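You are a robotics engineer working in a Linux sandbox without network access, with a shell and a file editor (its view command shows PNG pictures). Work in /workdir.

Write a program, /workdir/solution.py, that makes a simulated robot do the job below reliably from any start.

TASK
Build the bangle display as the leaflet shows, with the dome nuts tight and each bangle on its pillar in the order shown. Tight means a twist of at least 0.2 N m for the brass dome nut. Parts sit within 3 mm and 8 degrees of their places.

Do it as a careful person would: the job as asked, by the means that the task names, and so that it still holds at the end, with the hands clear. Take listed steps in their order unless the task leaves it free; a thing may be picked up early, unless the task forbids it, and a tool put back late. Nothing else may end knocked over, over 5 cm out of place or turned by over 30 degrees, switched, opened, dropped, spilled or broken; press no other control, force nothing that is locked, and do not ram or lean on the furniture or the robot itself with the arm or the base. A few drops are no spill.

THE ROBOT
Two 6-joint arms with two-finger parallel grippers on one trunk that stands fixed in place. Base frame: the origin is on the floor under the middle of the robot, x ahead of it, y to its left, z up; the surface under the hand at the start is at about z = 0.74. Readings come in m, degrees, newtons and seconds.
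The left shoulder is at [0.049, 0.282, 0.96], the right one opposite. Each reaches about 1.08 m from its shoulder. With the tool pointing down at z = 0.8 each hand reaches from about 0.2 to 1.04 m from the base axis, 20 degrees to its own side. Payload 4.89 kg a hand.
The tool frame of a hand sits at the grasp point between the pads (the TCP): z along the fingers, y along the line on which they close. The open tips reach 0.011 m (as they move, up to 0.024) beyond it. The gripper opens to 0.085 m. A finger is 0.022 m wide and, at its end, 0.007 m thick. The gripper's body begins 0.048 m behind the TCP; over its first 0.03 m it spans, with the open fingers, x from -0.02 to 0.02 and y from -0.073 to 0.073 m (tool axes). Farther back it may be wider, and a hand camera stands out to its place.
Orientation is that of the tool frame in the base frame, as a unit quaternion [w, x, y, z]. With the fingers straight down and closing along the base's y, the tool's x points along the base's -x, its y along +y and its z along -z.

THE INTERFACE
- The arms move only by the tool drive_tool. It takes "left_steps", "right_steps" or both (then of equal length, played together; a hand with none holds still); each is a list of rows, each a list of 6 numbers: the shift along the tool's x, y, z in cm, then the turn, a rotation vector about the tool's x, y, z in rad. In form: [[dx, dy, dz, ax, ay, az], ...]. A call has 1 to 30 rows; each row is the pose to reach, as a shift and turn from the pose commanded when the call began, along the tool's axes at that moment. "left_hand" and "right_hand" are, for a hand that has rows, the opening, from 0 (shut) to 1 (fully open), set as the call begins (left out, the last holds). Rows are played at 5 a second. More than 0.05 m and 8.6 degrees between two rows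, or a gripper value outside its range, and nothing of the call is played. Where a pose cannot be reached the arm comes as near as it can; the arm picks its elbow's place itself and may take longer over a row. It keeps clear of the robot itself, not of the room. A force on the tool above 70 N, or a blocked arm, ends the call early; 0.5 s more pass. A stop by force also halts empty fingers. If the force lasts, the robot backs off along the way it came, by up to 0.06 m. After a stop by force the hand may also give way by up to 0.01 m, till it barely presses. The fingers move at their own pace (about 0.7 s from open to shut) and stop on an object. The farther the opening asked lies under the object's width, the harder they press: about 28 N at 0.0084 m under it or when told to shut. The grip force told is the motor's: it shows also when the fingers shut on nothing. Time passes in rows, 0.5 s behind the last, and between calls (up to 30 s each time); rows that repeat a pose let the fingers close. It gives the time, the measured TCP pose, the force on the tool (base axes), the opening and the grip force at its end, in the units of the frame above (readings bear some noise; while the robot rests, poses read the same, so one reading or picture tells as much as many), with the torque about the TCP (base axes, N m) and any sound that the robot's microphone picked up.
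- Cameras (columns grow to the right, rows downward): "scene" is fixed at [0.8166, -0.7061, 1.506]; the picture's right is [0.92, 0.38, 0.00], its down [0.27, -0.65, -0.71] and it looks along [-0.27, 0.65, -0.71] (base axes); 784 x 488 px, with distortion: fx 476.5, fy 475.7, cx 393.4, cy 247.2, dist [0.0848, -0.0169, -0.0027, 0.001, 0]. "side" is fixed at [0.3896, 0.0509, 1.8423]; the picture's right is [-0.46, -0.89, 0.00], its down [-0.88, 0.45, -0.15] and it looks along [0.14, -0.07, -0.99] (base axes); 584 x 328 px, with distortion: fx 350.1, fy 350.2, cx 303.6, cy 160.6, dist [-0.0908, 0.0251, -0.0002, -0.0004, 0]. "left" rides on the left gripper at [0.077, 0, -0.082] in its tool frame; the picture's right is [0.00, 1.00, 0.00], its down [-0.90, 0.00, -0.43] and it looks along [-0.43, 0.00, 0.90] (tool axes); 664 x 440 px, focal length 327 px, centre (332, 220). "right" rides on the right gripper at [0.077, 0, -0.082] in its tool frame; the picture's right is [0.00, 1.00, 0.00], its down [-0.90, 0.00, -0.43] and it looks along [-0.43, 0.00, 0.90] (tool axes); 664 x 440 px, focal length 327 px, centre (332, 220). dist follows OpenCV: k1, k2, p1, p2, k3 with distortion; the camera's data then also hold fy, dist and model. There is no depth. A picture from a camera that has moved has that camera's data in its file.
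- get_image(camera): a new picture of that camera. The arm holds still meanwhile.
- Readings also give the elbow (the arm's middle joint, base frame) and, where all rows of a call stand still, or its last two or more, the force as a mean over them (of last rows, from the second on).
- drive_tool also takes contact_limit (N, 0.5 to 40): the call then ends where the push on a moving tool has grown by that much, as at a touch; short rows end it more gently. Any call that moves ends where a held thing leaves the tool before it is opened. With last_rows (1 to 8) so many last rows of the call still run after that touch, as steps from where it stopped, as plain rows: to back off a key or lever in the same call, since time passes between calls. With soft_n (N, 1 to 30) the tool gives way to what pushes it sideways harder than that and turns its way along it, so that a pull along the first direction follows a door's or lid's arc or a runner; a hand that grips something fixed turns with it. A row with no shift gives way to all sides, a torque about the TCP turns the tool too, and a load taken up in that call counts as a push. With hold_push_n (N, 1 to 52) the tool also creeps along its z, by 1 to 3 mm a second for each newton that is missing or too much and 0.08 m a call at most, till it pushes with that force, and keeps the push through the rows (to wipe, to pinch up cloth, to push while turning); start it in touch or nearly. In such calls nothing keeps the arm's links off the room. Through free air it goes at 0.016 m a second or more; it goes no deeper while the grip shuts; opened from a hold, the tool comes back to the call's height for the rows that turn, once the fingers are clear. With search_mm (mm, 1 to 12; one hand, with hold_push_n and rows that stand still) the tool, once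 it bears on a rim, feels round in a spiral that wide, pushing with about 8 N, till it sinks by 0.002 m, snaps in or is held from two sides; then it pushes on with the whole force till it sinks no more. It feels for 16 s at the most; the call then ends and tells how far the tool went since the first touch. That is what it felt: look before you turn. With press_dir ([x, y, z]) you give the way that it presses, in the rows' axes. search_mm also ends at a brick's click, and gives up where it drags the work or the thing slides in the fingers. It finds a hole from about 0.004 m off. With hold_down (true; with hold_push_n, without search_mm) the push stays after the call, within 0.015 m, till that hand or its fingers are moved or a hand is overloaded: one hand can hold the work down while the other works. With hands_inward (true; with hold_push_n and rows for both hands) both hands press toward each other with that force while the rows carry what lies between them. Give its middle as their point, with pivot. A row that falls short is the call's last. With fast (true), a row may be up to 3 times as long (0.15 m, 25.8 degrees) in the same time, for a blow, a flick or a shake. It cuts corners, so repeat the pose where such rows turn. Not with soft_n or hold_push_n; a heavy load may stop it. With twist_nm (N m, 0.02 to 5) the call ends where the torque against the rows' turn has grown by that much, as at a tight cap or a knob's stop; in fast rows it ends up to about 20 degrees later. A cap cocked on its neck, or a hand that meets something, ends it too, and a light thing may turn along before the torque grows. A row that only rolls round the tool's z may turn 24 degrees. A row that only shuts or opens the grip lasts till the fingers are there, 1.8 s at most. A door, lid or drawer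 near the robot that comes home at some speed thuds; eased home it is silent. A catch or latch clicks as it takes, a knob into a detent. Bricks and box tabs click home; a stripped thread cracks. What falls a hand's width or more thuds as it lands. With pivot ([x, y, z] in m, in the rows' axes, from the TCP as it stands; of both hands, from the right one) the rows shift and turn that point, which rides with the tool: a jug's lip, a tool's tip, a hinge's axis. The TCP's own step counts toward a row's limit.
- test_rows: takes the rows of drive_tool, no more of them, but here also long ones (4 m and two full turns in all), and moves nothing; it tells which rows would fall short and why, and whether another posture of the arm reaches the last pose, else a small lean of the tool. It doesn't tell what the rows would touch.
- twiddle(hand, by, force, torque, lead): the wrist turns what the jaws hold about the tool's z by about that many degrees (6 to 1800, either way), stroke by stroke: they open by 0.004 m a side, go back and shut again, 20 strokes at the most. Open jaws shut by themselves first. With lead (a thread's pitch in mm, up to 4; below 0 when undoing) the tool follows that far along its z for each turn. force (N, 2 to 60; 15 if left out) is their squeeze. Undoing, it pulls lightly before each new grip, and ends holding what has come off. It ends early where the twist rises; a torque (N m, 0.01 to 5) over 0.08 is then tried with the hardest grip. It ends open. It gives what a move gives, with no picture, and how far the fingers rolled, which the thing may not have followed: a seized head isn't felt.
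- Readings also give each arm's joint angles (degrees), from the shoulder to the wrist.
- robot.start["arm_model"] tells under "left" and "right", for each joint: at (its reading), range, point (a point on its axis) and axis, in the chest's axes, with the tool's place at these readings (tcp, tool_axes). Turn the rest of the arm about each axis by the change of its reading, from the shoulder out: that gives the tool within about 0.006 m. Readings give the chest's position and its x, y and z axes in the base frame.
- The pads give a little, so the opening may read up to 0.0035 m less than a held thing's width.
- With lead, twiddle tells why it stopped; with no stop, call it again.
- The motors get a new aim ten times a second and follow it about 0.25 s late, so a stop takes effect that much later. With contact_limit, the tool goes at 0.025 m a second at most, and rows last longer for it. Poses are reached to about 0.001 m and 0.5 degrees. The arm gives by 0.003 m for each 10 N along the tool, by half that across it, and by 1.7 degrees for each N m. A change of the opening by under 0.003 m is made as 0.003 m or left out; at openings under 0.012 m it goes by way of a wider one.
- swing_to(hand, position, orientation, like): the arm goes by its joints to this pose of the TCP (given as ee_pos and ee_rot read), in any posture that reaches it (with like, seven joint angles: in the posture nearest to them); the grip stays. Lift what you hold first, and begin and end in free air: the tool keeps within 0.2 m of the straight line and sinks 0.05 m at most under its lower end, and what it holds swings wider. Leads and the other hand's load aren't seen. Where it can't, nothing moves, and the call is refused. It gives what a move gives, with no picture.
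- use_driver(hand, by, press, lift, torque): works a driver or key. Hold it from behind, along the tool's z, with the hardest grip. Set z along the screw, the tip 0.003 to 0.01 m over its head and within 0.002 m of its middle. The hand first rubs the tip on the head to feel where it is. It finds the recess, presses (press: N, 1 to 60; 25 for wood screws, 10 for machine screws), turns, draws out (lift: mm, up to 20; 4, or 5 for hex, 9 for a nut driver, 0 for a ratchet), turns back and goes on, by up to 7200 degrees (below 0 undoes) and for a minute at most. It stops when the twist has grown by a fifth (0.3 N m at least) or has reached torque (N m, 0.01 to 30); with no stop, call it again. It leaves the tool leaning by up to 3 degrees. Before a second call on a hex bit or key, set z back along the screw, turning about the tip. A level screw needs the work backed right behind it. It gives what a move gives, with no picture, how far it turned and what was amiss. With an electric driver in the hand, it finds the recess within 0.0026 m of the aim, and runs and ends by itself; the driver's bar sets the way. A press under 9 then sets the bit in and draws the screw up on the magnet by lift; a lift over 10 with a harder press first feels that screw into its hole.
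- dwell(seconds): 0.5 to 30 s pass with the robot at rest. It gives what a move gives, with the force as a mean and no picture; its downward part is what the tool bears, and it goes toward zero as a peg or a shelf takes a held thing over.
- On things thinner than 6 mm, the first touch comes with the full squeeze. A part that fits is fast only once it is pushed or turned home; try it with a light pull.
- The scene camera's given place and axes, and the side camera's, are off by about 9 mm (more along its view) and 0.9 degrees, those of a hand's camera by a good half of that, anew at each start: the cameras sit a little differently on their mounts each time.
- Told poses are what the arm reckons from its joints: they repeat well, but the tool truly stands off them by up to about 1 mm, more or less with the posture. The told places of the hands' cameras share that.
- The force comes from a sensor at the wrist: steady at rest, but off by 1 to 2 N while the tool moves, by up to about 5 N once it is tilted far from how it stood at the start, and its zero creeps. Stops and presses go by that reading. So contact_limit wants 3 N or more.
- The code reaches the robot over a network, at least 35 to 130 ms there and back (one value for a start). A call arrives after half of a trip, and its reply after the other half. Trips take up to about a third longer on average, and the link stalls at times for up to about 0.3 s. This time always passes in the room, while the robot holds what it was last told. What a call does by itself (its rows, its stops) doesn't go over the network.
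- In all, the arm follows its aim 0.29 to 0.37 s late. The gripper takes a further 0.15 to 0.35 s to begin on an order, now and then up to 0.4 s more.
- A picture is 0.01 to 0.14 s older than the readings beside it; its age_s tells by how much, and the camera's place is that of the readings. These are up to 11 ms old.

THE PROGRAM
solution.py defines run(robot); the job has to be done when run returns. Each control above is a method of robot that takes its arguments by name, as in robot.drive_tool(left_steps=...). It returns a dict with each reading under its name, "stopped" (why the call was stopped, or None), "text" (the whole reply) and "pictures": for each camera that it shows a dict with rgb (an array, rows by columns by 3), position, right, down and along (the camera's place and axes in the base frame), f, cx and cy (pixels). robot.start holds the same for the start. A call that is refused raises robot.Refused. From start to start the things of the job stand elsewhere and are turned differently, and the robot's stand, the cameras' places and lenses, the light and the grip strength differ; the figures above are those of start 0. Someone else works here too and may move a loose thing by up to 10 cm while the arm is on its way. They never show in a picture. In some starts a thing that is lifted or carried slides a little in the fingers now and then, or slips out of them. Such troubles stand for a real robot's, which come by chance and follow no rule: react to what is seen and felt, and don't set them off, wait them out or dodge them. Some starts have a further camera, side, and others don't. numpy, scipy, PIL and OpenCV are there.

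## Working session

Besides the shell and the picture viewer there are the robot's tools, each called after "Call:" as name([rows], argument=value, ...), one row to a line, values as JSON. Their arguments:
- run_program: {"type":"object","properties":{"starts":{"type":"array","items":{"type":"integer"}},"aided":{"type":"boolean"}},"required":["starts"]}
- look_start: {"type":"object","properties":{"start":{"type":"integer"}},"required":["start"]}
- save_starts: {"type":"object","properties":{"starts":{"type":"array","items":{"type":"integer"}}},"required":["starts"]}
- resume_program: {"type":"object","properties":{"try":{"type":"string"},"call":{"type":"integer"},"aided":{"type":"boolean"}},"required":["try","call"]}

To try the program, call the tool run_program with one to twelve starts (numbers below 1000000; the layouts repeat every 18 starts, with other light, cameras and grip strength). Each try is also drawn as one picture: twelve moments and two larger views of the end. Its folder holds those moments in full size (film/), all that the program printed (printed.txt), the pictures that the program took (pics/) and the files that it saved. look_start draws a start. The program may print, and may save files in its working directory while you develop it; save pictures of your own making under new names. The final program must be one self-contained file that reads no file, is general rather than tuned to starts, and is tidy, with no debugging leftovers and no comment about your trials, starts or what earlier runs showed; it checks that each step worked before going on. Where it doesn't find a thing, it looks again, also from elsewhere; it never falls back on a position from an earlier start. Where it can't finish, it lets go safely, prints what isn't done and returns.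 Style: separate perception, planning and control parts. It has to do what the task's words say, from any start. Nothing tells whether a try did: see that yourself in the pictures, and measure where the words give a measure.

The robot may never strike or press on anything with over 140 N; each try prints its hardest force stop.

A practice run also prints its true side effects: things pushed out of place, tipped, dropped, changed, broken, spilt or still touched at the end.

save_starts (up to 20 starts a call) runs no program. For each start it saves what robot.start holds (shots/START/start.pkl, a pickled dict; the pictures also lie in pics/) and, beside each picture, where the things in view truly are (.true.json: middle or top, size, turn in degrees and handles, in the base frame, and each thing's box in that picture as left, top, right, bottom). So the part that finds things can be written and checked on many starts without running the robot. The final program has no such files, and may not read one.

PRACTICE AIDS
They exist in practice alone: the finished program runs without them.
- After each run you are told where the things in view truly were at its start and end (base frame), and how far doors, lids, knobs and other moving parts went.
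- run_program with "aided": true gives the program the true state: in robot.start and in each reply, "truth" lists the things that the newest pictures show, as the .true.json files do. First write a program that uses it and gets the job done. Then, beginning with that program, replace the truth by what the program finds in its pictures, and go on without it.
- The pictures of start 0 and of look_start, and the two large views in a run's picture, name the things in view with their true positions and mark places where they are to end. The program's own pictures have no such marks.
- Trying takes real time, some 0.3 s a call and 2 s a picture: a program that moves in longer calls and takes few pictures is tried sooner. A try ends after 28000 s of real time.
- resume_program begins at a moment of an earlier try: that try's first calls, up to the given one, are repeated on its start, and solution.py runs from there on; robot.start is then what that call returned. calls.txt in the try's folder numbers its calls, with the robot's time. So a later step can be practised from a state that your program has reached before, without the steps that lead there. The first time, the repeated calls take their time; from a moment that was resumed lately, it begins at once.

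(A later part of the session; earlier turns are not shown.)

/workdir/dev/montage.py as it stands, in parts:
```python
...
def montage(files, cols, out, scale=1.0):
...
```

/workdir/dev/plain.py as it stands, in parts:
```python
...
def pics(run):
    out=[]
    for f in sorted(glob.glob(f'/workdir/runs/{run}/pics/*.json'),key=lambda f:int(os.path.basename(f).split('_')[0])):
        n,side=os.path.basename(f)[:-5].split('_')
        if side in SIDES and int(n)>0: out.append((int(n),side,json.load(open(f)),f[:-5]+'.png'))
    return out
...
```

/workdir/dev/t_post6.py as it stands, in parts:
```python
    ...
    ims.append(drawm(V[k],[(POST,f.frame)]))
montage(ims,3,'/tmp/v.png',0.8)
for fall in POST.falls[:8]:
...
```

Call:
run_program(starts=[112,113,114,115,116,117,118,119,120,121,122,123])

```text
start 112: the program ran to its end; ended at 1228 s after 590 calls; force stops 0; side effects: none; picture: runs/036_start112/film.png
truly, at the start (base frame, m): oak display base middle [0.711, -0.021, 0.789], turned -90.0 degrees; cream velvet pillar middle [0.594, -0.22, 0.771], turned 65.0 degrees; cream velvet pillar middle [0.748, -0.255, 0.771], turned -118.0 degrees; cream velvet pillar middle [0.93, -0.353, 0.771], turned 140.0 degrees; black display bangle middle [0.85, 0.07, 0.745], turned -166.0 degrees; tan display bangle middle [0.832, -0.413, 0.745], turned -133.0 degrees; red display bangle middle [0.561, 0.27, 0.745], turned -39.0 degrees; brown studded display bangle middle [0.592, -0.397, 0.745], turned 81.0 degrees; pink glitter display bangle middle [0.876, 0.238, 0.745], turned -100.0 degrees; silver glitter display bangle middle [0.74, 0.337, 0.745], turned -117.0 degrees; blue display bangle middle [0.712, 0.203, 0.745], turned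 -35.0 degrees; green display bangle middle [0.565, 0.113, 0.745], turned -119.0 degrees; purple display bangle middle [0.701, -0.392, 0.745], turned 138.0 degrees; black sign post middle [0.842, -0.142, 0.827], turned -95.0 degrees; black sign post middle [0.838, -0.196, 0.827], turned -95.0 degrees; header sign middle [0.914, -0.146, 0.765], turned 79.0 degrees
truly, at the end (base frame, m): oak display base middle [0.71, -0.02, 0.789], turned -90.0 degrees; cream velvet pillar middle [0.693, 0.081, 0.793], turned 67.0 degrees; cream velvet pillar middle [0.694, -0.019, 0.793], turned -113.0 degrees; cream velvet pillar middle [0.695, -0.12, 0.793], turned 179.0 degrees; black display bangle middle [0.693, 0.08, 0.767], turned 160.0 degrees; tan display bangle middle [0.694, 0.078, 0.778], turned 179.0 degrees; red display bangle middle [0.693, 0.078, 0.789], turned -155.0 degrees; brown studded display bangle middle [0.695, -0.019, 0.767], turned 157.0 degrees; pink glitter display bangle middle [0.695, -0.022, 0.778], turned -180.0 degrees; silver glitter display bangle middle [0.695, -0.022, 0.789], turned -154.0 degrees; blue display bangle middle [0.696, -0.12, 0.767], turned 155.0 degrees; green display bangle middle [0.695, -0.12, 0.778], turned -179.0 degrees; purple display bangle middle [0.696, -0.119, 0.789], turned -154.0 degrees; black sign post middle [0.756, 0.03, 0.829], turned -94.0 degrees; black sign post middle [0.757, -0.07, 0.829], turned -95.0 degrees; header sign middle [0.757, -0.019, 0.922], turned 90.0 degrees
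Trying again: the pillar slipped out of the fingers.

start 113: the program ran to its end; ended at 1225 s after 588 calls; force stops 0; side effects: none; picture: runs/036_start113/film.png
truly, at the start (base frame, m): oak display base middle [0.588, 0.025, 0.789], turned -89.0 degrees; cream velvet pillar middle [0.782, -0.199, 0.771], turned 127.0 degrees; cream velvet pillar middle [0.644, -0.233, 0.771], turned 129.0 degrees; cream velvet pillar middle [0.565, -0.376, 0.771], turned -162.0 degrees; black display bangle middle [0.846, 0.333, 0.745], turned 176.0 degrees; tan display bangle middle [0.725, -0.372, 0.745], turned 178.0 degrees; red display bangle middle [0.473, 0.245, 0.745], turned 152.0 degrees; brown studded display bangle middle [0.456, -0.244, 0.745], turned -22.0 degrees; pink glitter display bangle middle [0.742, 0.257, 0.745], turned 28.0 degrees; silver glitter display bangle middle [0.663, 0.388, 0.745], turned -83.0 degrees; blue display bangle middle [0.603, 0.256, 0.745], turned -113.0 degrees; green display bangle middle [0.528, 0.37, 0.745], turned -138.0 degrees; purple display bangle middle [0.453, -0.06, 0.745], turned 14.0 degrees; black sign post middle [0.745, -0.048, 0.827], turned -79.0 degrees; black sign post middle [0.756, -0.101, 0.827], turned -79.0 degrees; header sign middle [0.783, 0.076, 0.765], turned -73.0 degrees
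truly, at the end (base frame, m): oak display base middle [0.587, 0.024, 0.789], turned -90.0 degrees; cream velvet pillar middle [0.571, 0.125, 0.793], turned 126.0 degrees; cream velvet pillar middle [0.57, 0.025, 0.793], turned 129.0 degrees; cream velvet pillar middle [0.572, -0.075, 0.793], turned -162.0 degrees; black display bangle middle [0.571, 0.124, 0.767], turned 158.0 degrees; tan display bangle middle [0.57, 0.125, 0.778], turned -180.0 degrees; red display bangle middle [0.57, 0.125, 0.789], turned -154.0 degrees; brown studded display bangle middle [0.572, 0.023, 0.767], turned 154.0 degrees; pink glitter display bangle middle [0.571, 0.024, 0.778], turned 180.0 degrees; silver glitter display bangle middle [0.571, 0.024, 0.789], turned -154.0 degrees; blue display bangle middle [0.572, -0.076, 0.767], turned 157.0 degrees; green display bangle middle [0.573, -0.076, 0.778], turned 179.0 degrees; purple display bangle middle [0.572, -0.076, 0.789], turned -155.0 degrees; black sign post middle [0.633, 0.075, 0.829], turned -78.0 degrees; black sign post middle [0.633, -0.025, 0.829], turned -78.0 degrees; header sign middle [0.633, 0.024, 0.922], turned -90.0 degrees
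Trying again: the silver bangle is not seen on its seat.

start 114: the program ran to its end; ended at 1371 s after 629 calls; force stops 0; side effects: none; picture: runs/036_start114/film.png
truly, at the start (base frame, m): oak display base middle [0.607, 0.155, 0.789], turned -87.0 degrees; cream velvet pillar middle [0.493, -0.109, 0.771], turned 178.0 degrees; cream velvet pillar middle [0.586, -0.092, 0.771], turned -117.0 degrees; cream velvet pillar middle [0.825, -0.187, 0.771], turned 99.0 degrees; black display bangle middle [0.884, 0.419, 0.745], turned 134.0 degrees; tan display bangle middle [0.724, -0.278, 0.745], turned 140.0 degrees; red display bangle middle [0.443, 0.284, 0.745], turned 41.0 degrees; brown studded display bangle middle [0.608, -0.213, 0.745], turned 22.0 degrees; pink glitter display bangle middle [0.758, 0.333, 0.745], turned -30.0 degrees; silver glitter display bangle middle [0.591, 0.483, 0.745], turned 27.0 degrees; blue display bangle middle [0.661, 0.371, 0.745], turned 92.0 degrees; green display bangle middle [0.478, 0.474, 0.745], turned -55.0 degrees; purple display bangle middle [0.722, -0.116, 0.745], turned -119.0 degrees; black sign post middle [0.729, 0.025, 0.827], turned -98.0 degrees; black sign post middle [0.721, -0.029, 0.827], turned -98.0 degrees; header sign middle [0.751, 0.148, 0.765], turned -111.0 degrees
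truly, at the end (base frame, m): oak display base middle [0.604, 0.156, 0.789], turned -87.0 degrees; cream velvet pillar middle [0.587, 0.155, 0.793], turned -179.0 degrees; cream velvet pillar middle [0.583, 0.254, 0.793], turned -115.0 degrees; cream velvet pillar middle [0.593, 0.055, 0.793], turned 102.0 degrees; black display bangle middle [0.583, 0.255, 0.767], turned 156.0 degrees; tan display bangle middle [0.584, 0.255, 0.778], turned -176.0 degrees; red display bangle middle [0.582, 0.255, 0.789], turned -151.0 degrees; brown studded display bangle middle [0.588, 0.155, 0.767], turned 158.0 degrees; pink glitter display bangle middle [0.587, 0.156, 0.778], turned -179.0 degrees; silver glitter display bangle middle [0.588, 0.155, 0.789], turned -153.0 degrees; blue display bangle middle [0.594, 0.056, 0.767], turned 159.0 degrees; green display bangle middle [0.595, 0.054, 0.778], turned -180.0 degrees; purple display bangle middle [0.593, 0.055, 0.789], turned -152.0 degrees; black sign post middle [0.648, 0.208, 0.829], turned -95.0 degrees; black sign post middle [0.653, 0.108, 0.829], turned -96.0 degrees; header sign middle [0.65, 0.159, 0.922], turned -87.0 degrees

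start 115: the program ran to its end; ended at 1279 s after 631 calls; force stops 0; side effects: none; picture: runs/036_start115/film.png
truly, at the start (base frame, m): oak display base middle [0.624, 0.12, 0.789], turned -89.0 degrees; cream velvet pillar middle [0.492, 0.016, 0.771], turned -180.0 degrees; cream velvet pillar middle [0.726, -0.156, 0.771], turned -97.0 degrees; cream velvet pillar middle [0.804, 0.142, 0.771], turned -177.0 degrees; black display bangle middle [0.852, 0.464, 0.745], turned 79.0 degrees; tan display bangle middle [0.826, -0.268, 0.745], turned 141.0 degrees; red display bangle middle [0.486, 0.291, 0.745], turned -82.0 degrees; brown studded display bangle middle [0.478, -0.216, 0.745], turned -175.0 degrees; pink glitter display bangle middle [0.733, 0.399, 0.745], turned -9.0 degrees; silver glitter display bangle middle [0.582, 0.479, 0.745], turned 55.0 degrees; blue display bangle middle [0.596, 0.344, 0.745], turned -117.0 degrees; green display bangle middle [0.468, 0.405, 0.745], turned 15.0 degrees; purple display bangle middle [0.629, -0.23, 0.745], turned -55.0 degrees; black sign post middle [0.76, 0.049, 0.827], turned -74.0 degrees; black sign post middle [0.775, -0.003, 0.827], turned -74.0 degrees; header sign middle [0.726, 0.175, 0.765], turned -86.0 degrees
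truly, at the end (base frame, m): oak display base middle [0.622, 0.121, 0.789], turned -89.0 degrees; cream velvet pillar middle [0.605, 0.12, 0.793], turned -173.0 degrees; cream velvet pillar middle [0.608, 0.02, 0.793], turned -97.0 degrees; cream velvet pillar middle [0.603, 0.221, 0.793], turned -173.0 degrees; black display bangle middle [0.604, 0.221, 0.767], turned 155.0 degrees; tan display bangle middle [0.604, 0.22, 0.778], turned -177.0 degrees; red display bangle middle [0.604, 0.221, 0.789], turned -154.0 degrees; brown studded display bangle middle [0.606, 0.121, 0.767], turned 157.0 degrees; pink glitter display bangle middle [0.606, 0.121, 0.778], turned 180.0 degrees; silver glitter display bangle middle [0.605, 0.12, 0.789], turned -154.0 degrees; blue display bangle middle [0.606, 0.021, 0.767], turned 154.0 degrees; green display bangle middle [0.606, 0.021, 0.778], turned -177.0 degrees; purple display bangle middle [0.608, 0.019, 0.789], turned -155.0 degrees; black sign post middle [0.666, 0.172, 0.829], turned -71.0 degrees; black sign post middle [0.668, 0.072, 0.829], turned -73.0 degrees; header sign middle [0.667, 0.122, 0.922], turned -89.0 degrees

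start 116: the program ran to its end; ended at 1258 s after 569 calls; force stops 0; side effects: none; picture: runs/036_start116/film.png
truly, at the start (base frame, m): oak display base middle [0.762, -0.03, 0.789], turned -90.0 degrees; cream velvet pillar middle [0.607, -0.206, 0.771], turned -108.0 degrees; cream velvet pillar middle [0.898, -0.251, 0.771], turned 71.0 degrees; cream velvet pillar middle [0.809, -0.27, 0.771], turned -173.0 degrees; black display bangle middle [0.923, 0.304, 0.745], turned 50.0 degrees; tan display bangle middle [0.967, -0.361, 0.745], turned -38.0 degrees; red display bangle middle [0.758, 0.194, 0.745], turned -37.0 degrees; brown studded display bangle middle [0.659, -0.448, 0.745], turned 88.0 degrees; pink glitter display bangle middle [0.865, 0.198, 0.745], turned 93.0 degrees; silver glitter display bangle middle [0.616, 0.238, 0.745], turned -131.0 degrees; blue display bangle middle [0.813, 0.315, 0.745], turned -15.0 degrees; green display bangle middle [0.609, 0.121, 0.745], turned -54.0 degrees; purple display bangle middle [0.712, -0.291, 0.745], turned 46.0 degrees; black sign post middle [0.905, -0.122, 0.827], turned -72.0 degrees; black sign post middle [0.922, -0.173, 0.827], turned -72.0 degrees; header sign middle [0.953, 0.125, 0.765], turned 80.0 degrees
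truly, at the end (base frame, m): oak display base middle [0.76, -0.03, 0.789], turned -90.0 degrees; cream velvet pillar middle [0.743, 0.07, 0.793], turned -108.0 degrees; cream velvet pillar middle [0.744, -0.031, 0.793], turned 71.0 degrees; cream velvet pillar middle [0.744, -0.131, 0.793], turned -173.0 degrees; black display bangle middle [0.745, 0.07, 0.767], turned 153.0 degrees; tan display bangle middle [0.743, 0.068, 0.778], turned 178.0 degrees; red display bangle middle [0.744, 0.069, 0.789], turned -155.0 degrees; brown studded display bangle middle [0.744, -0.03, 0.767], turned 153.0 degrees; pink glitter display bangle middle [0.745, -0.029, 0.778], turned 180.0 degrees; silver glitter display bangle middle [0.744, -0.03, 0.789], turned -155.0 degrees; blue display bangle middle [0.743, -0.13, 0.767], turned 152.0 degrees; green display bangle middle [0.743, -0.131, 0.778], turned 179.0 degrees; purple display bangle middle [0.744, -0.129, 0.789], turned -155.0 degrees; black sign post middle [0.806, 0.02, 0.829], turned -87.0 degrees; black sign post middle [0.806, -0.08, 0.829], turned -71.0 degrees; header sign middle [0.806, -0.03, 0.922], turned 90.0 degrees

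start 117: the program ran to its end; ended at 1313 s after 618 calls; force stops 0; side effects: none; picture: runs/036_start117/film.png
truly, at the start (base frame, m): oak display base middle [0.649, -0.125, 0.789], turned -83.0 degrees; cream velvet pillar middle [0.509, -0.29, 0.771], turned -20.0 degrees; cream velvet pillar middle [0.842, -0.245, 0.771], turned 130.0 degrees; cream velvet pillar middle [0.499, -0.19, 0.771], turned 65.0 degrees; black display bangle middle [0.619, 0.195, 0.745], turned 89.0 degrees; tan display bangle middle [0.738, -0.401, 0.745], turned 117.0 degrees; red display bangle middle [0.518, 0.119, 0.745], turned 64.0 degrees; brown studded display bangle middle [0.513, -0.432, 0.745], turned -20.0 degrees; pink glitter display bangle middle [0.858, 0.176, 0.745], turned -97.0 degrees; silver glitter display bangle middle [0.727, 0.327, 0.745], turned -61.0 degrees; blue display bangle middle [0.76, 0.192, 0.745], turned 91.0 degrees; green display bangle middle [0.604, 0.327, 0.745], turned -32.0 degrees; purple display bangle middle [0.626, -0.399, 0.745], turned 145.0 degrees; black sign post middle [0.79, -0.082, 0.827], turned -81.0 degrees; black sign post middle [0.798, -0.135, 0.827], turned -81.0 degrees; header sign middle [0.701, 0.092, 0.765], turned -166.0 degrees
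truly, at the end (base frame, m): oak display base middle [0.647, -0.125, 0.789], turned -83.0 degrees; cream velvet pillar middle [0.642, -0.226, 0.793], turned -20.0 degrees; cream velvet pillar middle [0.63, -0.127, 0.793], turned 129.0 degrees; cream velvet pillar middle [0.618, -0.027, 0.793], turned 65.0 degrees; black display bangle middle [0.619, -0.027, 0.767], turned 162.0 degrees; tan display bangle middle [0.618, -0.027, 0.778], turned -174.0 degrees; red display bangle middle [0.62, -0.028, 0.789], turned -148.0 degrees; brown studded display bangle middle [0.629, -0.126, 0.767], turned 164.0 degrees; pink glitter display bangle middle [0.631, -0.127, 0.778], turned -173.0 degrees; silver glitter display bangle middle [0.63, -0.127, 0.789], turned -149.0 degrees; blue display bangle middle [0.643, -0.225, 0.767], turned 159.0 degrees; green display bangle middle [0.642, -0.226, 0.778], turned -173.0 degrees; purple display bangle middle [0.641, -0.225, 0.789], turned -149.0 degrees; black sign post middle [0.686, -0.07, 0.829], turned -82.0 degrees; black sign post middle [0.698, -0.169, 0.829], turned -82.0 degrees; header sign middle [0.692, -0.119, 0.922], turned 97.0 degrees
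Trying again: the dome nut slipped out of the fingers.

start 118: the program ran to its end; ended at 1452 s after 672 calls; force stops 0; side effects: none; picture: runs/036_start118/film.png
truly, at the start (base frame, m): oak display base middle [0.764, 0.038, 0.789], turned -91.0 degrees; cream velvet pillar middle [0.581, -0.188, 0.771], turned 115.0 degrees; cream velvet pillar middle [0.641, -0.063, 0.771], turned 114.0 degrees; cream velvet pillar middle [0.587, -0.297, 0.771], turned 127.0 degrees; black display bangle middle [1.02, 0.319, 0.745], turned 72.0 degrees; tan display bangle middle [0.952, -0.246, 0.745], turned -92.0 degrees; red display bangle middle [0.639, 0.292, 0.745], turned -168.0 degrees; brown studded display bangle middle [0.781, -0.182, 0.745], turned 99.0 degrees; pink glitter display bangle middle [0.9, 0.268, 0.745], turned -150.0 degrees; silver glitter display bangle middle [0.74, 0.254, 0.745], turned 6.0 degrees; blue display bangle middle [0.63, 0.125, 0.745], turned 93.0 degrees; green display bangle middle [0.747, 0.36, 0.745], turned -107.0 degrees; purple display bangle middle [0.729, -0.312, 0.745], turned 80.0 degrees; black sign post middle [0.884, -0.081, 0.827], turned -100.0 degrees; black sign post middle [0.875, -0.134, 0.827], turned -100.0 degrees; header sign middle [0.893, 0.062, 0.765], turned -81.0 degrees
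truly, at the end (base frame, m): oak display base middle [0.763, 0.038, 0.789], turned -91.0 degrees; cream velvet pillar middle [0.747, 0.039, 0.793], turned 114.0 degrees; cream velvet pillar middle [0.748, 0.138, 0.793], turned 113.0 degrees; cream velvet pillar middle [0.745, -0.062, 0.793], turned 127.0 degrees; black display bangle middle [0.749, 0.138, 0.767], turned 156.0 degrees; tan display bangle middle [0.749, 0.138, 0.778], turned 177.0 degrees; red display bangle middle [0.749, 0.138, 0.789], turned -157.0 degrees; brown studded display bangle middle [0.747, 0.039, 0.767], turned 155.0 degrees; pink glitter display bangle middle [0.749, 0.038, 0.778], turned 179.0 degrees; silver glitter display bangle middle [0.748, 0.039, 0.789], turned -155.0 degrees; blue display bangle middle [0.747, -0.061, 0.767], turned 156.0 degrees; green display bangle middle [0.746, -0.063, 0.778], turned 177.0 degrees; purple display bangle middle [0.746, -0.062, 0.789], turned -156.0 degrees; black sign post middle [0.81, 0.087, 0.829], turned -131.0 degrees; black sign post middle [0.808, -0.013, 0.829], turned -101.0 degrees; header sign middle [0.81, 0.038, 0.922], turned -91.0 degrees
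Trying again: the dome nut is not between the fingers.
Trying again: the dome nut is not where it was.
Trying again: the dome nut slipped out of the fingers.
Trying again: the dome nut had toppled.
Trying again: the dome nut had toppled.

start 119: the program ran to its end; ended at 1483 s after 683 calls; force stops 0; side effects: none; picture: runs/036_start119/film.png
truly, at the start (base frame, m): oak display base middle [0.576, 0.064, 0.789], turned -89.0 degrees; cream velvet pillar middle [0.418, -0.126, 0.771], turned 82.0 degrees; cream velvet pillar middle [0.574, -0.194, 0.771], turned 36.0 degrees; cream velvet pillar middle [0.694, -0.172, 0.771], turned -15.0 degrees; black display bangle middle [0.744, 0.42, 0.745], turned -17.0 degrees; tan display bangle middle [0.793, -0.164, 0.745], turned 14.0 degrees; red display bangle middle [0.448, 0.329, 0.745], turned 76.0 degrees; brown studded display bangle middle [0.44, -0.297, 0.745], turned 98.0 degrees; pink glitter display bangle middle [0.71, 0.304, 0.745], turned -75.0 degrees; silver glitter display bangle middle [0.614, 0.458, 0.745], turned -5.0 degrees; blue display bangle middle [0.6, 0.332, 0.745], turned -149.0 degrees; green display bangle middle [0.513, 0.442, 0.745], turned 137.0 degrees; purple display bangle middle [0.577, -0.31, 0.745], turned -142.0 degrees; black sign post middle [0.687, 0.014, 0.827], turned -72.0 degrees; black sign post middle [0.704, -0.037, 0.827], turned -72.0 degrees; header sign middle [0.709, 0.154, 0.765], turned -71.0 degrees
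truly, at the end (base frame, m): oak display base middle [0.577, 0.066, 0.789], turned -90.0 degrees; cream velvet pillar middle [0.561, 0.165, 0.793], turned 82.0 degrees; cream velvet pillar middle [0.561, -0.034, 0.793], turned 45.0 degrees; cream velvet pillar middle [0.561, 0.067, 0.793], turned -15.0 degrees; black display bangle middle [0.56, 0.167, 0.767], turned 158.0 degrees; tan display bangle middle [0.559, 0.166, 0.778], turned 177.0 degrees; red display bangle middle [0.561, 0.167, 0.789], turned -155.0 degrees; brown studded display bangle middle [0.562, 0.067, 0.767], turned 154.0 degrees; pink glitter display bangle middle [0.561, 0.065, 0.778], turned 179.0 degrees; silver glitter display bangle middle [0.56, 0.065, 0.789], turned -157.0 degrees; blue display bangle middle [0.562, -0.034, 0.767], turned 157.0 degrees; green display bangle middle [0.561, -0.033, 0.778], turned 179.0 degrees; purple display bangle middle [0.562, -0.034, 0.789], turned -156.0 degrees; black sign post middle [0.623, 0.117, 0.83], turned -72.0 degrees; black sign post middle [0.623, 0.016, 0.829], turned -72.0 degrees; header sign middle [0.622, 0.066, 0.922], turned -90.0 degrees
Trying again: the right camera could not be calibrated.
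Trying again: the pillar slipped out of the fingers.
Trying again: the fingers did not close well on the dome nut.
Trying again: the dome nut slipped out of the fingers.

start 120: the program ran to its end; ended at 1193 s after 552 calls; force stops 0; side effects: none; picture: runs/036_start120/film.png
truly, at the start (base frame, m): oak display base middle [0.73, -0.025, 0.789], turned -90.0 degrees; cream velvet pillar middle [0.53, -0.229, 0.771], turned 35.0 degrees; cream velvet pillar middle [0.571, -0.42, 0.771], turned 108.0 degrees; cream velvet pillar middle [0.977, -0.338, 0.771], turned -173.0 degrees; black display bangle middle [0.962, 0.282, 0.745], turned -5.0 degrees; tan display bangle middle [0.682, -0.352, 0.745], turned 77.0 degrees; red display bangle middle [0.595, 0.07, 0.745], turned 124.0 degrees; brown studded display bangle middle [0.864, -0.359, 0.745], turned 179.0 degrees; pink glitter display bangle middle [0.852, 0.243, 0.745], turned 91.0 degrees; silver glitter display bangle middle [0.585, 0.232, 0.745], turned -3.0 degrees; blue display bangle middle [0.728, 0.204, 0.745], turned -108.0 degrees; green display bangle middle [0.581, 0.329, 0.745], turned -12.0 degrees; purple display bangle middle [0.804, -0.256, 0.745], turned 156.0 degrees; black sign post middle [0.842, -0.118, 0.827], turned -90.0 degrees; black sign post middle [0.842, -0.172, 0.827], turned -90.0 degrees; header sign middle [0.894, 0.075, 0.765], turned -107.0 degrees
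truly, at the end (base frame, m): oak display base middle [0.73, -0.025, 0.789], turned -90.0 degrees; cream velvet pillar middle [0.714, 0.075, 0.793], turned 35.0 degrees; cream velvet pillar middle [0.713, -0.124, 0.793], turned 107.0 degrees; cream velvet pillar middle [0.713, -0.026, 0.793], turned -173.0 degrees; black display bangle middle [0.715, 0.074, 0.767], turned 152.0 degrees; tan display bangle middle [0.715, 0.076, 0.778], turned -179.0 degrees; red display bangle middle [0.715, 0.075, 0.789], turned -156.0 degrees; brown studded display bangle middle [0.715, -0.025, 0.767], turned 157.0 degrees; pink glitter display bangle middle [0.715, -0.025, 0.778], turned 179.0 degrees; silver glitter display bangle middle [0.713, -0.026, 0.789], turned -157.0 degrees; blue display bangle middle [0.713, -0.126, 0.767], turned 157.0 degrees; green display bangle middle [0.714, -0.126, 0.778], turned 179.0 degrees; purple display bangle middle [0.713, -0.124, 0.789], turned -155.0 degrees; black sign post middle [0.776, 0.024, 0.829], turned -91.0 degrees; black sign post middle [0.775, -0.075, 0.829], turned -90.0 degrees; header sign middle [0.776, -0.026, 0.922], turned -90.0 degrees

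start 121: the program ran to its end; ended at 1343 s after 621 calls; force stops 0; side effects: none; picture: runs/036_start121/film.png
truly, at the start (base frame, m): oak display base middle [0.586, 0.033, 0.789], turned -88.0 degrees; cream velvet pillar middle [0.726, -0.392, 0.771], turned -171.0 degrees; cream velvet pillar middle [0.447, -0.059, 0.771], turned -6.0 degrees; cream velvet pillar middle [0.714, 0.105, 0.771], turned 75.0 degrees; black display bangle middle [0.824, 0.368, 0.745], turned 178.0 degrees; tan display bangle middle [0.886, -0.254, 0.745], turned 34.0 degrees; red display bangle middle [0.443, 0.164, 0.745], turned 133.0 degrees; brown studded display bangle middle [0.522, -0.232, 0.745], turned 67.0 degrees; pink glitter display bangle middle [0.712, 0.267, 0.745], turned -44.0 degrees; silver glitter display bangle middle [0.588, 0.362, 0.745], turned -9.0 degrees; blue display bangle middle [0.602, 0.26, 0.745], turned -118.0 degrees; green display bangle middle [0.472, 0.3, 0.745], turned 98.0 degrees; purple display bangle middle [0.679, -0.243, 0.745], turned -13.0 degrees; black sign post middle [0.739, -0.08, 0.827], turned -88.0 degrees; black sign post middle [0.741, -0.134, 0.827], turned -88.0 degrees; header sign middle [0.806, 0.189, 0.765], turned -93.0 degrees
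truly, at the end (base frame, m): oak display base middle [0.584, 0.034, 0.789], turned -88.0 degrees; cream velvet pillar middle [0.571, -0.066, 0.793], turned -153.0 degrees; cream velvet pillar middle [0.567, 0.034, 0.793], turned -4.0 degrees; cream velvet pillar middle [0.564, 0.133, 0.793], turned 77.0 degrees; black display bangle middle [0.565, 0.132, 0.767], turned 156.0 degrees; tan display bangle middle [0.564, 0.132, 0.778], turned -178.0 degrees; red display bangle middle [0.565, 0.134, 0.789], turned -152.0 degrees; brown studded display bangle middle [0.567, 0.034, 0.767], turned 160.0 degrees; pink glitter display bangle middle [0.569, 0.034, 0.778], turned -180.0 degrees; silver glitter display bangle middle [0.569, 0.033, 0.789], turned -154.0 degrees; blue display bangle middle [0.571, -0.066, 0.767], turned 128.0 degrees; green display bangle middle [0.571, -0.067, 0.778], turned -178.0 degrees; purple display bangle middle [0.571, -0.067, 0.789], turned -153.0 degrees; black sign post middle [0.741, -0.134, 0.827], turned -87.0 degrees; header sign middle [0.807, 0.19, 0.765], turned -92.0 degrees; brass dome nut middle [0.564, 0.133, 0.834], turned -128.0 degrees
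Trying again: the pillar is not between the fingers.
Trying again: the pillar is not where it was.
Trying again: the post slipped out of the fingers.
Stopped: the post is not to be found. Not done: set the left post, set the right post, set the header sign.

start 122: the program ran to its end; ended at 1188 s after 576 calls; force stops 0; side effects: none; picture: runs/036_start122/film.png
truly, at the start (base frame, m): oak display base middle [0.66, 0.021, 0.789], turned -90.0 degrees; cream velvet pillar middle [0.516, -0.201, 0.771], turned 95.0 degrees; cream velvet pillar middle [0.537, 0.155, 0.771], turned -51.0 degrees; cream velvet pillar middle [0.87, -0.376, 0.771], turned -160.0 degrees; black display bangle middle [0.817, 0.347, 0.745], turned 130.0 degrees; tan display bangle middle [0.709, -0.239, 0.745], turned 127.0 degrees; red display bangle middle [0.676, 0.359, 0.745], turned -13.0 degrees; brown studded display bangle middle [0.537, -0.34, 0.745], turned 47.0 degrees; pink glitter display bangle middle [0.867, 0.234, 0.745], turned -16.0 degrees; silver glitter display bangle middle [0.577, 0.379, 0.745], turned 94.0 degrees; blue display bangle middle [0.683, 0.263, 0.745], turned 6.0 degrees; green display bangle middle [0.542, 0.267, 0.745], turned 163.0 degrees; purple display bangle middle [0.661, -0.348, 0.745], turned 121.0 degrees; black sign post middle [0.797, -0.094, 0.827], turned -78.0 degrees; black sign post middle [0.808, -0.147, 0.827], turned -78.0 degrees; header sign middle [0.809, 0.087, 0.765], turned -79.0 degrees
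truly, at the end (base frame, m): oak display base middle [0.658, 0.021, 0.789], turned -90.0 degrees; cream velvet pillar middle [0.641, 0.022, 0.793], turned 94.0 degrees; cream velvet pillar middle [0.642, 0.121, 0.793], turned -51.0 degrees; cream velvet pillar middle [0.641, -0.078, 0.793], turned -160.0 degrees; black display bangle middle [0.643, 0.12, 0.767], turned 156.0 degrees; tan display bangle middle [0.642, 0.122, 0.778], turned 179.0 degrees; red display bangle middle [0.643, 0.12, 0.789], turned -157.0 degrees; brown studded display bangle middle [0.641, 0.021, 0.767], turned 157.0 degrees; pink glitter display bangle middle [0.642, 0.021, 0.778], turned 179.0 degrees; silver glitter display bangle middle [0.642, 0.021, 0.789], turned -156.0 degrees; blue display bangle middle [0.642, -0.079, 0.767], turned 156.0 degrees; green display bangle middle [0.642, -0.079, 0.778], turned 179.0 degrees; purple display bangle middle [0.641, -0.079, 0.789], turned -156.0 degrees; black sign post middle [0.704, 0.071, 0.829], turned -79.0 degrees; black sign post middle [0.703, -0.029, 0.829], turned -79.0 degrees; header sign middle [0.704, 0.021, 0.922], turned -90.0 degrees

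start 123: the program ran to its end; ended at 1204 s after 563 calls; force stops 0; side effects: none; picture: runs/036_start123/film.png
truly, at the start (base frame, m): oak display base middle [0.626, -0.017, 0.789], turned -88.0 degrees; cream velvet pillar middle [0.533, -0.253, 0.771], turned 75.0 degrees; cream velvet pillar middle [0.668, -0.269, 0.771], turned -106.0 degrees; cream velvet pillar middle [0.514, -0.075, 0.771], turned 79.0 degrees; black display bangle middle [0.749, 0.344, 0.745], turned 2.0 degrees; tan display bangle middle [0.795, -0.285, 0.745], turned 69.0 degrees; red display bangle middle [0.485, 0.114, 0.745], turned -81.0 degrees; brown studded display bangle middle [0.462, -0.35, 0.745], turned -73.0 degrees; pink glitter display bangle middle [0.755, 0.155, 0.745], turned -88.0 degrees; silver glitter display bangle middle [0.632, 0.319, 0.745], turned 106.0 degrees; blue display bangle middle [0.658, 0.219, 0.745], turned -94.0 degrees; green display bangle middle [0.496, 0.309, 0.745], turned 26.0 degrees; purple display bangle middle [0.596, -0.393, 0.745], turned 113.0 degrees; black sign post middle [0.763, -0.131, 0.827], turned -68.0 degrees; black sign post middle [0.783, -0.181, 0.827], turned -68.0 degrees; header sign middle [0.777, 0.008, 0.765], turned -94.0 degrees
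truly, at the end (base frame, m): oak display base middle [0.625, -0.017, 0.789], turned -88.0 degrees; cream velvet pillar middle [0.609, -0.017, 0.793], turned 76.0 degrees; cream velvet pillar middle [0.612, -0.116, 0.793], turned -104.0 degrees; cream velvet pillar middle [0.605, 0.082, 0.793], turned 79.0 degrees; black display bangle middle [0.606, 0.083, 0.767], turned 155.0 degrees; tan display bangle middle [0.606, 0.083, 0.778], turned -177.0 degrees; red display bangle middle [0.606, 0.082, 0.789], turned -154.0 degrees; brown studded display bangle middle [0.608, -0.018, 0.767], turned 155.0 degrees; pink glitter display bangle middle [0.608, -0.019, 0.778], turned 179.0 degrees; silver glitter display bangle middle [0.609, -0.017, 0.789], turned -154.0 degrees; blue display bangle middle [0.611, -0.118, 0.767], turned 155.0 degrees; green display bangle middle [0.612, -0.117, 0.778], turned -177.0 degrees; purple display bangle middle [0.612, -0.116, 0.789], turned -153.0 degrees; black sign post middle [0.67, 0.034, 0.829], turned -67.0 degrees; black sign post middle [0.672, -0.066, 0.829], turned -74.0 degrees; header sign middle [0.672, -0.015, 0.922], turned -89.0 degrees
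```

View /workdir/runs/036_start121/film.png

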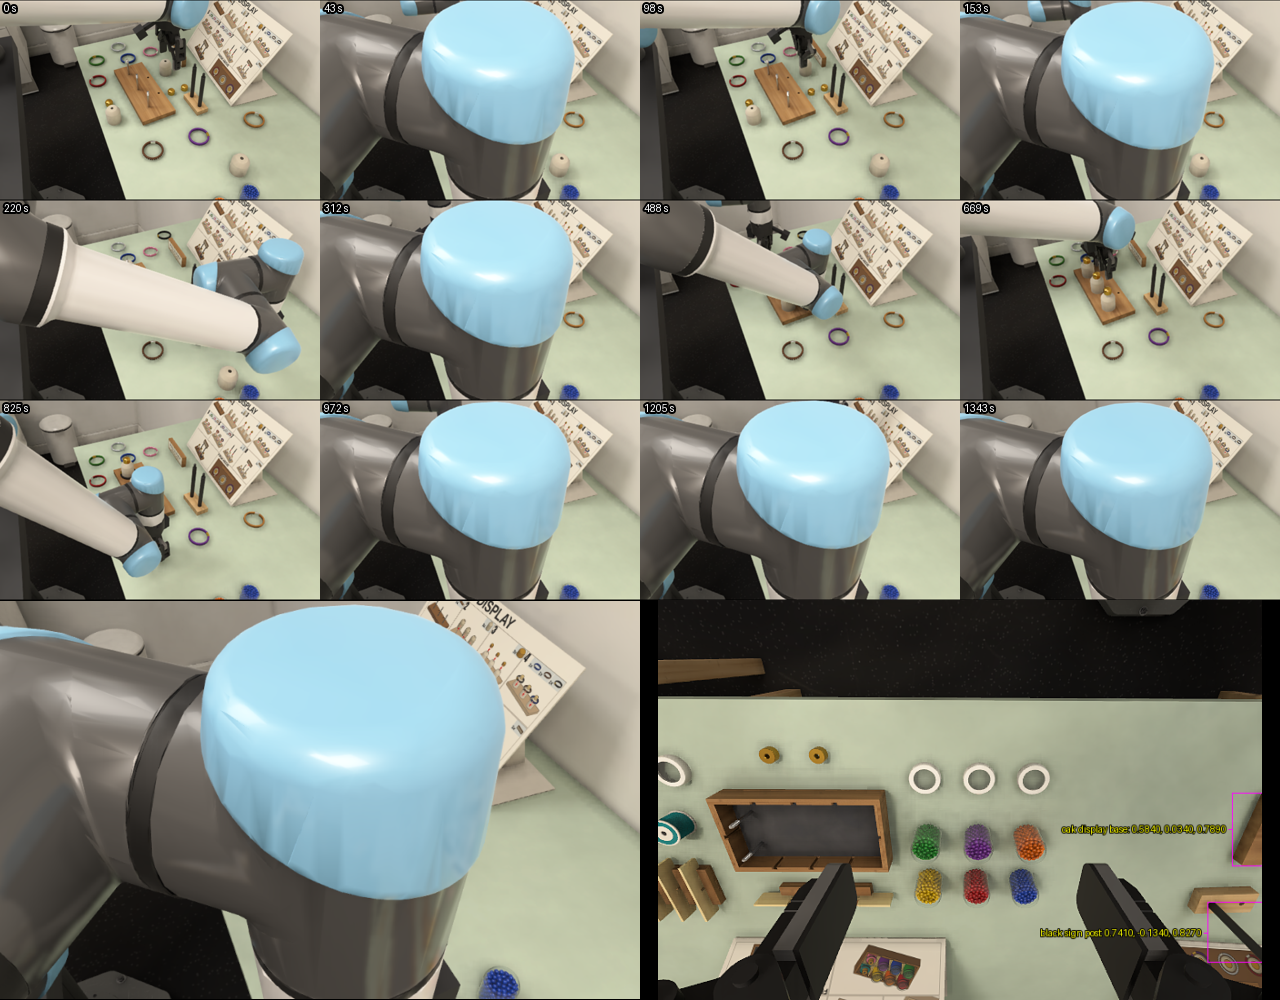

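```bash
cd /workdir; cat dev/plain.py; grep -n -i -E 'left the tool|thud|sound' runs/036_start121/calls.txt | cut -c1-260; tail -n 95 runs/036_start121/calls.txt | head -30 | cut -c1-200; ls runs/036_start121/pics | grep png | tail -40 | tr '\n' ' '
```

```text
"""Pictures of a plain run, with the eye of a logged run on the same start."""
from data import *
import json,contextlib
def pics(run):
    out=[]
    for f in sorted(glob.glob(f'/workdir/runs/{run}/pics/*.json'),key=lambda f:int(os.path.basename(f).split('_')[0])):
        n,side=os.path.basename(f)[:-5].split('_')
        if side in SIDES and int(n)>0: out.append((int(n),side,json.load(open(f)),f[:-5]+'.png'))
    return out
def pic(p): return dict(p[2],rgb=cv2.imread(p[3])[...,::-1])
def job_at(run,stop):
    box={}
    def h(R,a,r):
        box['job']=a[0]
        if stop(a): raise wrap.Done
    with contextlib.redirect_stdout(io.StringIO()): M,R=tap(run,{'Job.mount':h},own=True)
    return box['job'],M
def convert(job):
    """The scene and eyes in the current code's classes."""
    sh={s.name:s for s in (BASE,PILLAR,NUT,BANGLE,POST,SIGN,HOLDER,LEAFLET,WALL)}
    cv=lambda t:Thing(sh[t.shape.name],t.frame,t.colour,t.seat,t.lost)
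    S=Scene(); S.base=cv(job.scene.base); S.parts=[cv(p) for p in job.scene.parts]; S.fixtures={sh[k.name]:cv(t) for k,t in job.scene.fixtures.items()}
    eyes={}
    for s,a in job.arms.items(): eyes[s]=Eye(); eyes[s].mount,eyes[s].datum=a.eye.mount,a.eye.datum
    return S,eyes
527 1126.3 s drive_tool
528 1126.3 s get_image
529 1128.0 s drive_tool
530 1129.3 s drive_tool
531 1130.6 s drive_tool
532 1131.9 s drive_tool
533 1133.2 s drive_tool
534 1134.5 s drive_tool
535 1135.8 s drive_tool
536 1142.5 s drive_tool
537 1142.5 s get_image
538 1143.9 s drive_tool
539 1145.6 s drive_tool
540 1145.6 s get_image
541 1149.6 s drive_tool
542 1149.7 s get_image
543 1151.3 s drive_tool
544 1156.6 s drive_tool
545 1156.6 s get_image
546 1157.5 s drive_tool
547 1159.0 s drive_tool
548 1160.7 s drive_tool
549 1162.7 s drive_tool
550 1164.0 s drive_tool
551 1165.7 s drive_tool
552 1171.2 s drive_tool
553 1175.9 s drive_tool
554 1176.0 s get_image
555 1180.1 s drive_tool
556 1180.1 s get_image
574_right.png 577_right.png 581_right.png 583_right.png 593_right.png 596_right.png 598_right.png 601_right.png 610_left.png 612_left.png 614_left.png 616_left.png 618_left.png 620_left.png 623_left.png 625_left.png 627_left.png 629_left.png 631_left.png 633_left.png 635_left.png 637_left.png 639_left.png 641_left.png 643_left.png 645_left.png 647_left.png 651_right.png 653_right.png 655_right.png 657_right.png 660_left.png 662_left.png 664_left.png 666_left.png 668_left.png 670_left.png 672_left.png 674_left.png 677_left.png 
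```

```bash
cd /workdir/dev; cat montage.py; cat > t_pp.py <<'E'
from plain import *
run=sys.argv[1]; lo,hi=int(sys.argv[2]),int(sys.argv[3]); P=[p for p in pics(run) if lo<=p[0]<=hi]
ims=[]
for p in P:
    im=cv2.imread(p[3]); cv2.putText(im,f'{p[0]} {p[1]} {np.round(p[2]["position"],2)}',(5,25),0,0.8,(0,0,255),2); ims.append(im)
print([p[0] for p in P]); montage(ims,3,'/tmp/v.png',float(sys.argv[4]) if len(sys.argv)>4 else 0.7)
E
python3 t_pp.py 036_start121 598 627
```

```text
import sys, cv2, numpy as np
def montage(files, cols, out, scale=1.0):
    ims=[cv2.imread(f) if isinstance(f,str) else f for f in files]
    h=max(i.shape[0] for i in ims); w=max(i.shape[1] for i in ims)
    rows=(len(ims)+cols-1)//cols
    M=np.zeros((rows*h,cols*w,3),np.uint8)
    for k,i in enumerate(ims):
        r,c=divmod(k,cols); M[r*h:r*h+i.shape[0],c*w:c*w+i.shape[1]]=i
    if scale!=1: M=cv2.resize(M,None,fx=scale,fy=scale,interpolation=cv2.INTER_AREA if scale<1 else cv2.INTER_CUBIC)
    cv2.imwrite(out,M)
if __name__=='__main__':
    montage(sys.argv[4:],int(sys.argv[1]),sys.argv[3],float(sys.argv[2]))
[598, 601, 610, 612, 614, 616, 618, 620, 623, 625, 627]
```

View /tmp/v.png

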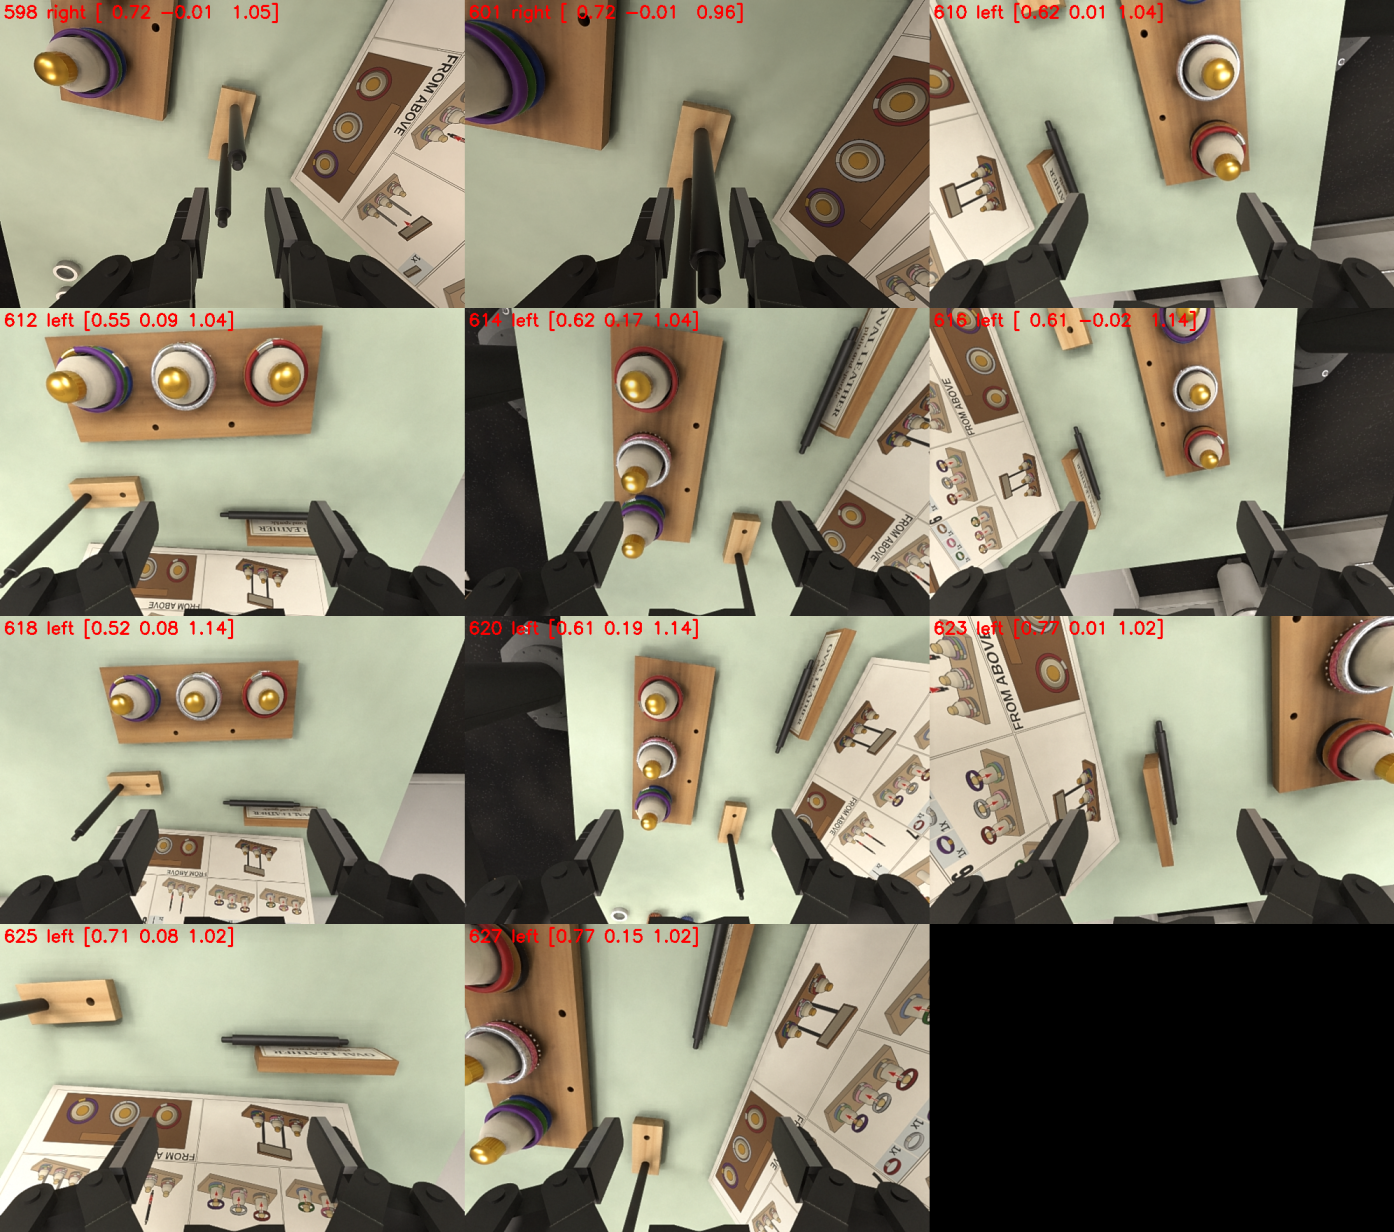

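```bash
cd /workdir/dev; python3 - <<'E'
from plain import *
P=pics('036_start121')
print([(p[0],p[1][0],tuple(np.round(p[2]['position'],2))) for p in P if 400<p[0]<500])
E
```

```text
[(403, 'l', (np.float64(0.78), np.float64(0.43), np.float64(0.84))), (408, 'l', (np.float64(0.55), np.float64(0.21), np.float64(0.97))), (410, 'l', (np.float64(0.55), np.float64(0.21), np.float64(0.96))), (412, 'l', (np.float64(0.55), np.float64(0.21), np.float64(0.95))), (418, 'l', (np.float64(0.55), np.float64(0.21), np.float64(0.88))), (421, 'l', (np.float64(0.55), np.float64(0.21), np.float64(0.97))), (424, 'r', (np.float64(0.44), np.float64(-0.25), np.float64(0.93))), (428, 'r', (np.float64(0.45), np.float64(-0.25), np.float64(0.84))), (432, 'r', (np.float64(0.59), np.float64(-0.04), np.float64(0.97))), (434, 'r', (np.float64(0.59), np.float64(-0.04), np.float64(0.95))), (442, 'r', (np.float64(0.59), np.float64(-0.04), np.float64(0.88))), (445, 'r', (np.float64(0.59), np.float64(-0.04), np.float64(0.97))), (447, 'r', (np.float64(0.63), np.float64(0.19), np.float64(0.93))), (450, 'r', (np.float64(0.63), np.float64(0.19), np.float64(0.84))), (455, 'r', (np.float64(0.5), np.float64(-0.11), np.float64(0.97))), (457, 'r', (np.float64(0.5), np.float64(-0.07), np.float64(0.95))), (459, 'r', (np.float64(0.49), np.float64(-0.07), np.float64(0.95))), (461, 'r', (np.float64(0.49), np.float64(-0.07), np.float64(0.94))), (463, 'r', (np.float64(0.49), np.float64(-0.07), np.float64(0.94))), (469, 'r', (np.float64(0.49), np.float64(-0.07), np.float64(0.88))), (472, 'r', (np.float64(0.49), np.float64(-0.07), np.float64(0.97))), (474, 'r', (np.float64(0.83), np.float64(-0.31), np.float64(0.93))), (477, 'r', (np.float64(0.83), np.float64(-0.31), np.float64(0.84))), (483, 'r', (np.float64(0.64), np.float64(0.15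), np.float64(0.97))), (485, 'r', (np.float64(0.64), np.float64(0.14), np.float64(0.95))), (490, 'r', (np.float64(0.64), np.float64(0.15), np.float64(0.88))), (493, 'r', (np.float64(0.64), np.float64(0.15), np.float64(0.97))), (497, 'l', (np.float64(0.63), np.float64(0.26), np.float64(0.93)))]
```

```bash
cd /workdir/dev; python3 t_pp.py 036_start121 447 472 0.8
```

```text
[447, 450, 455, 457, 459, 461, 463, 469, 472]
```

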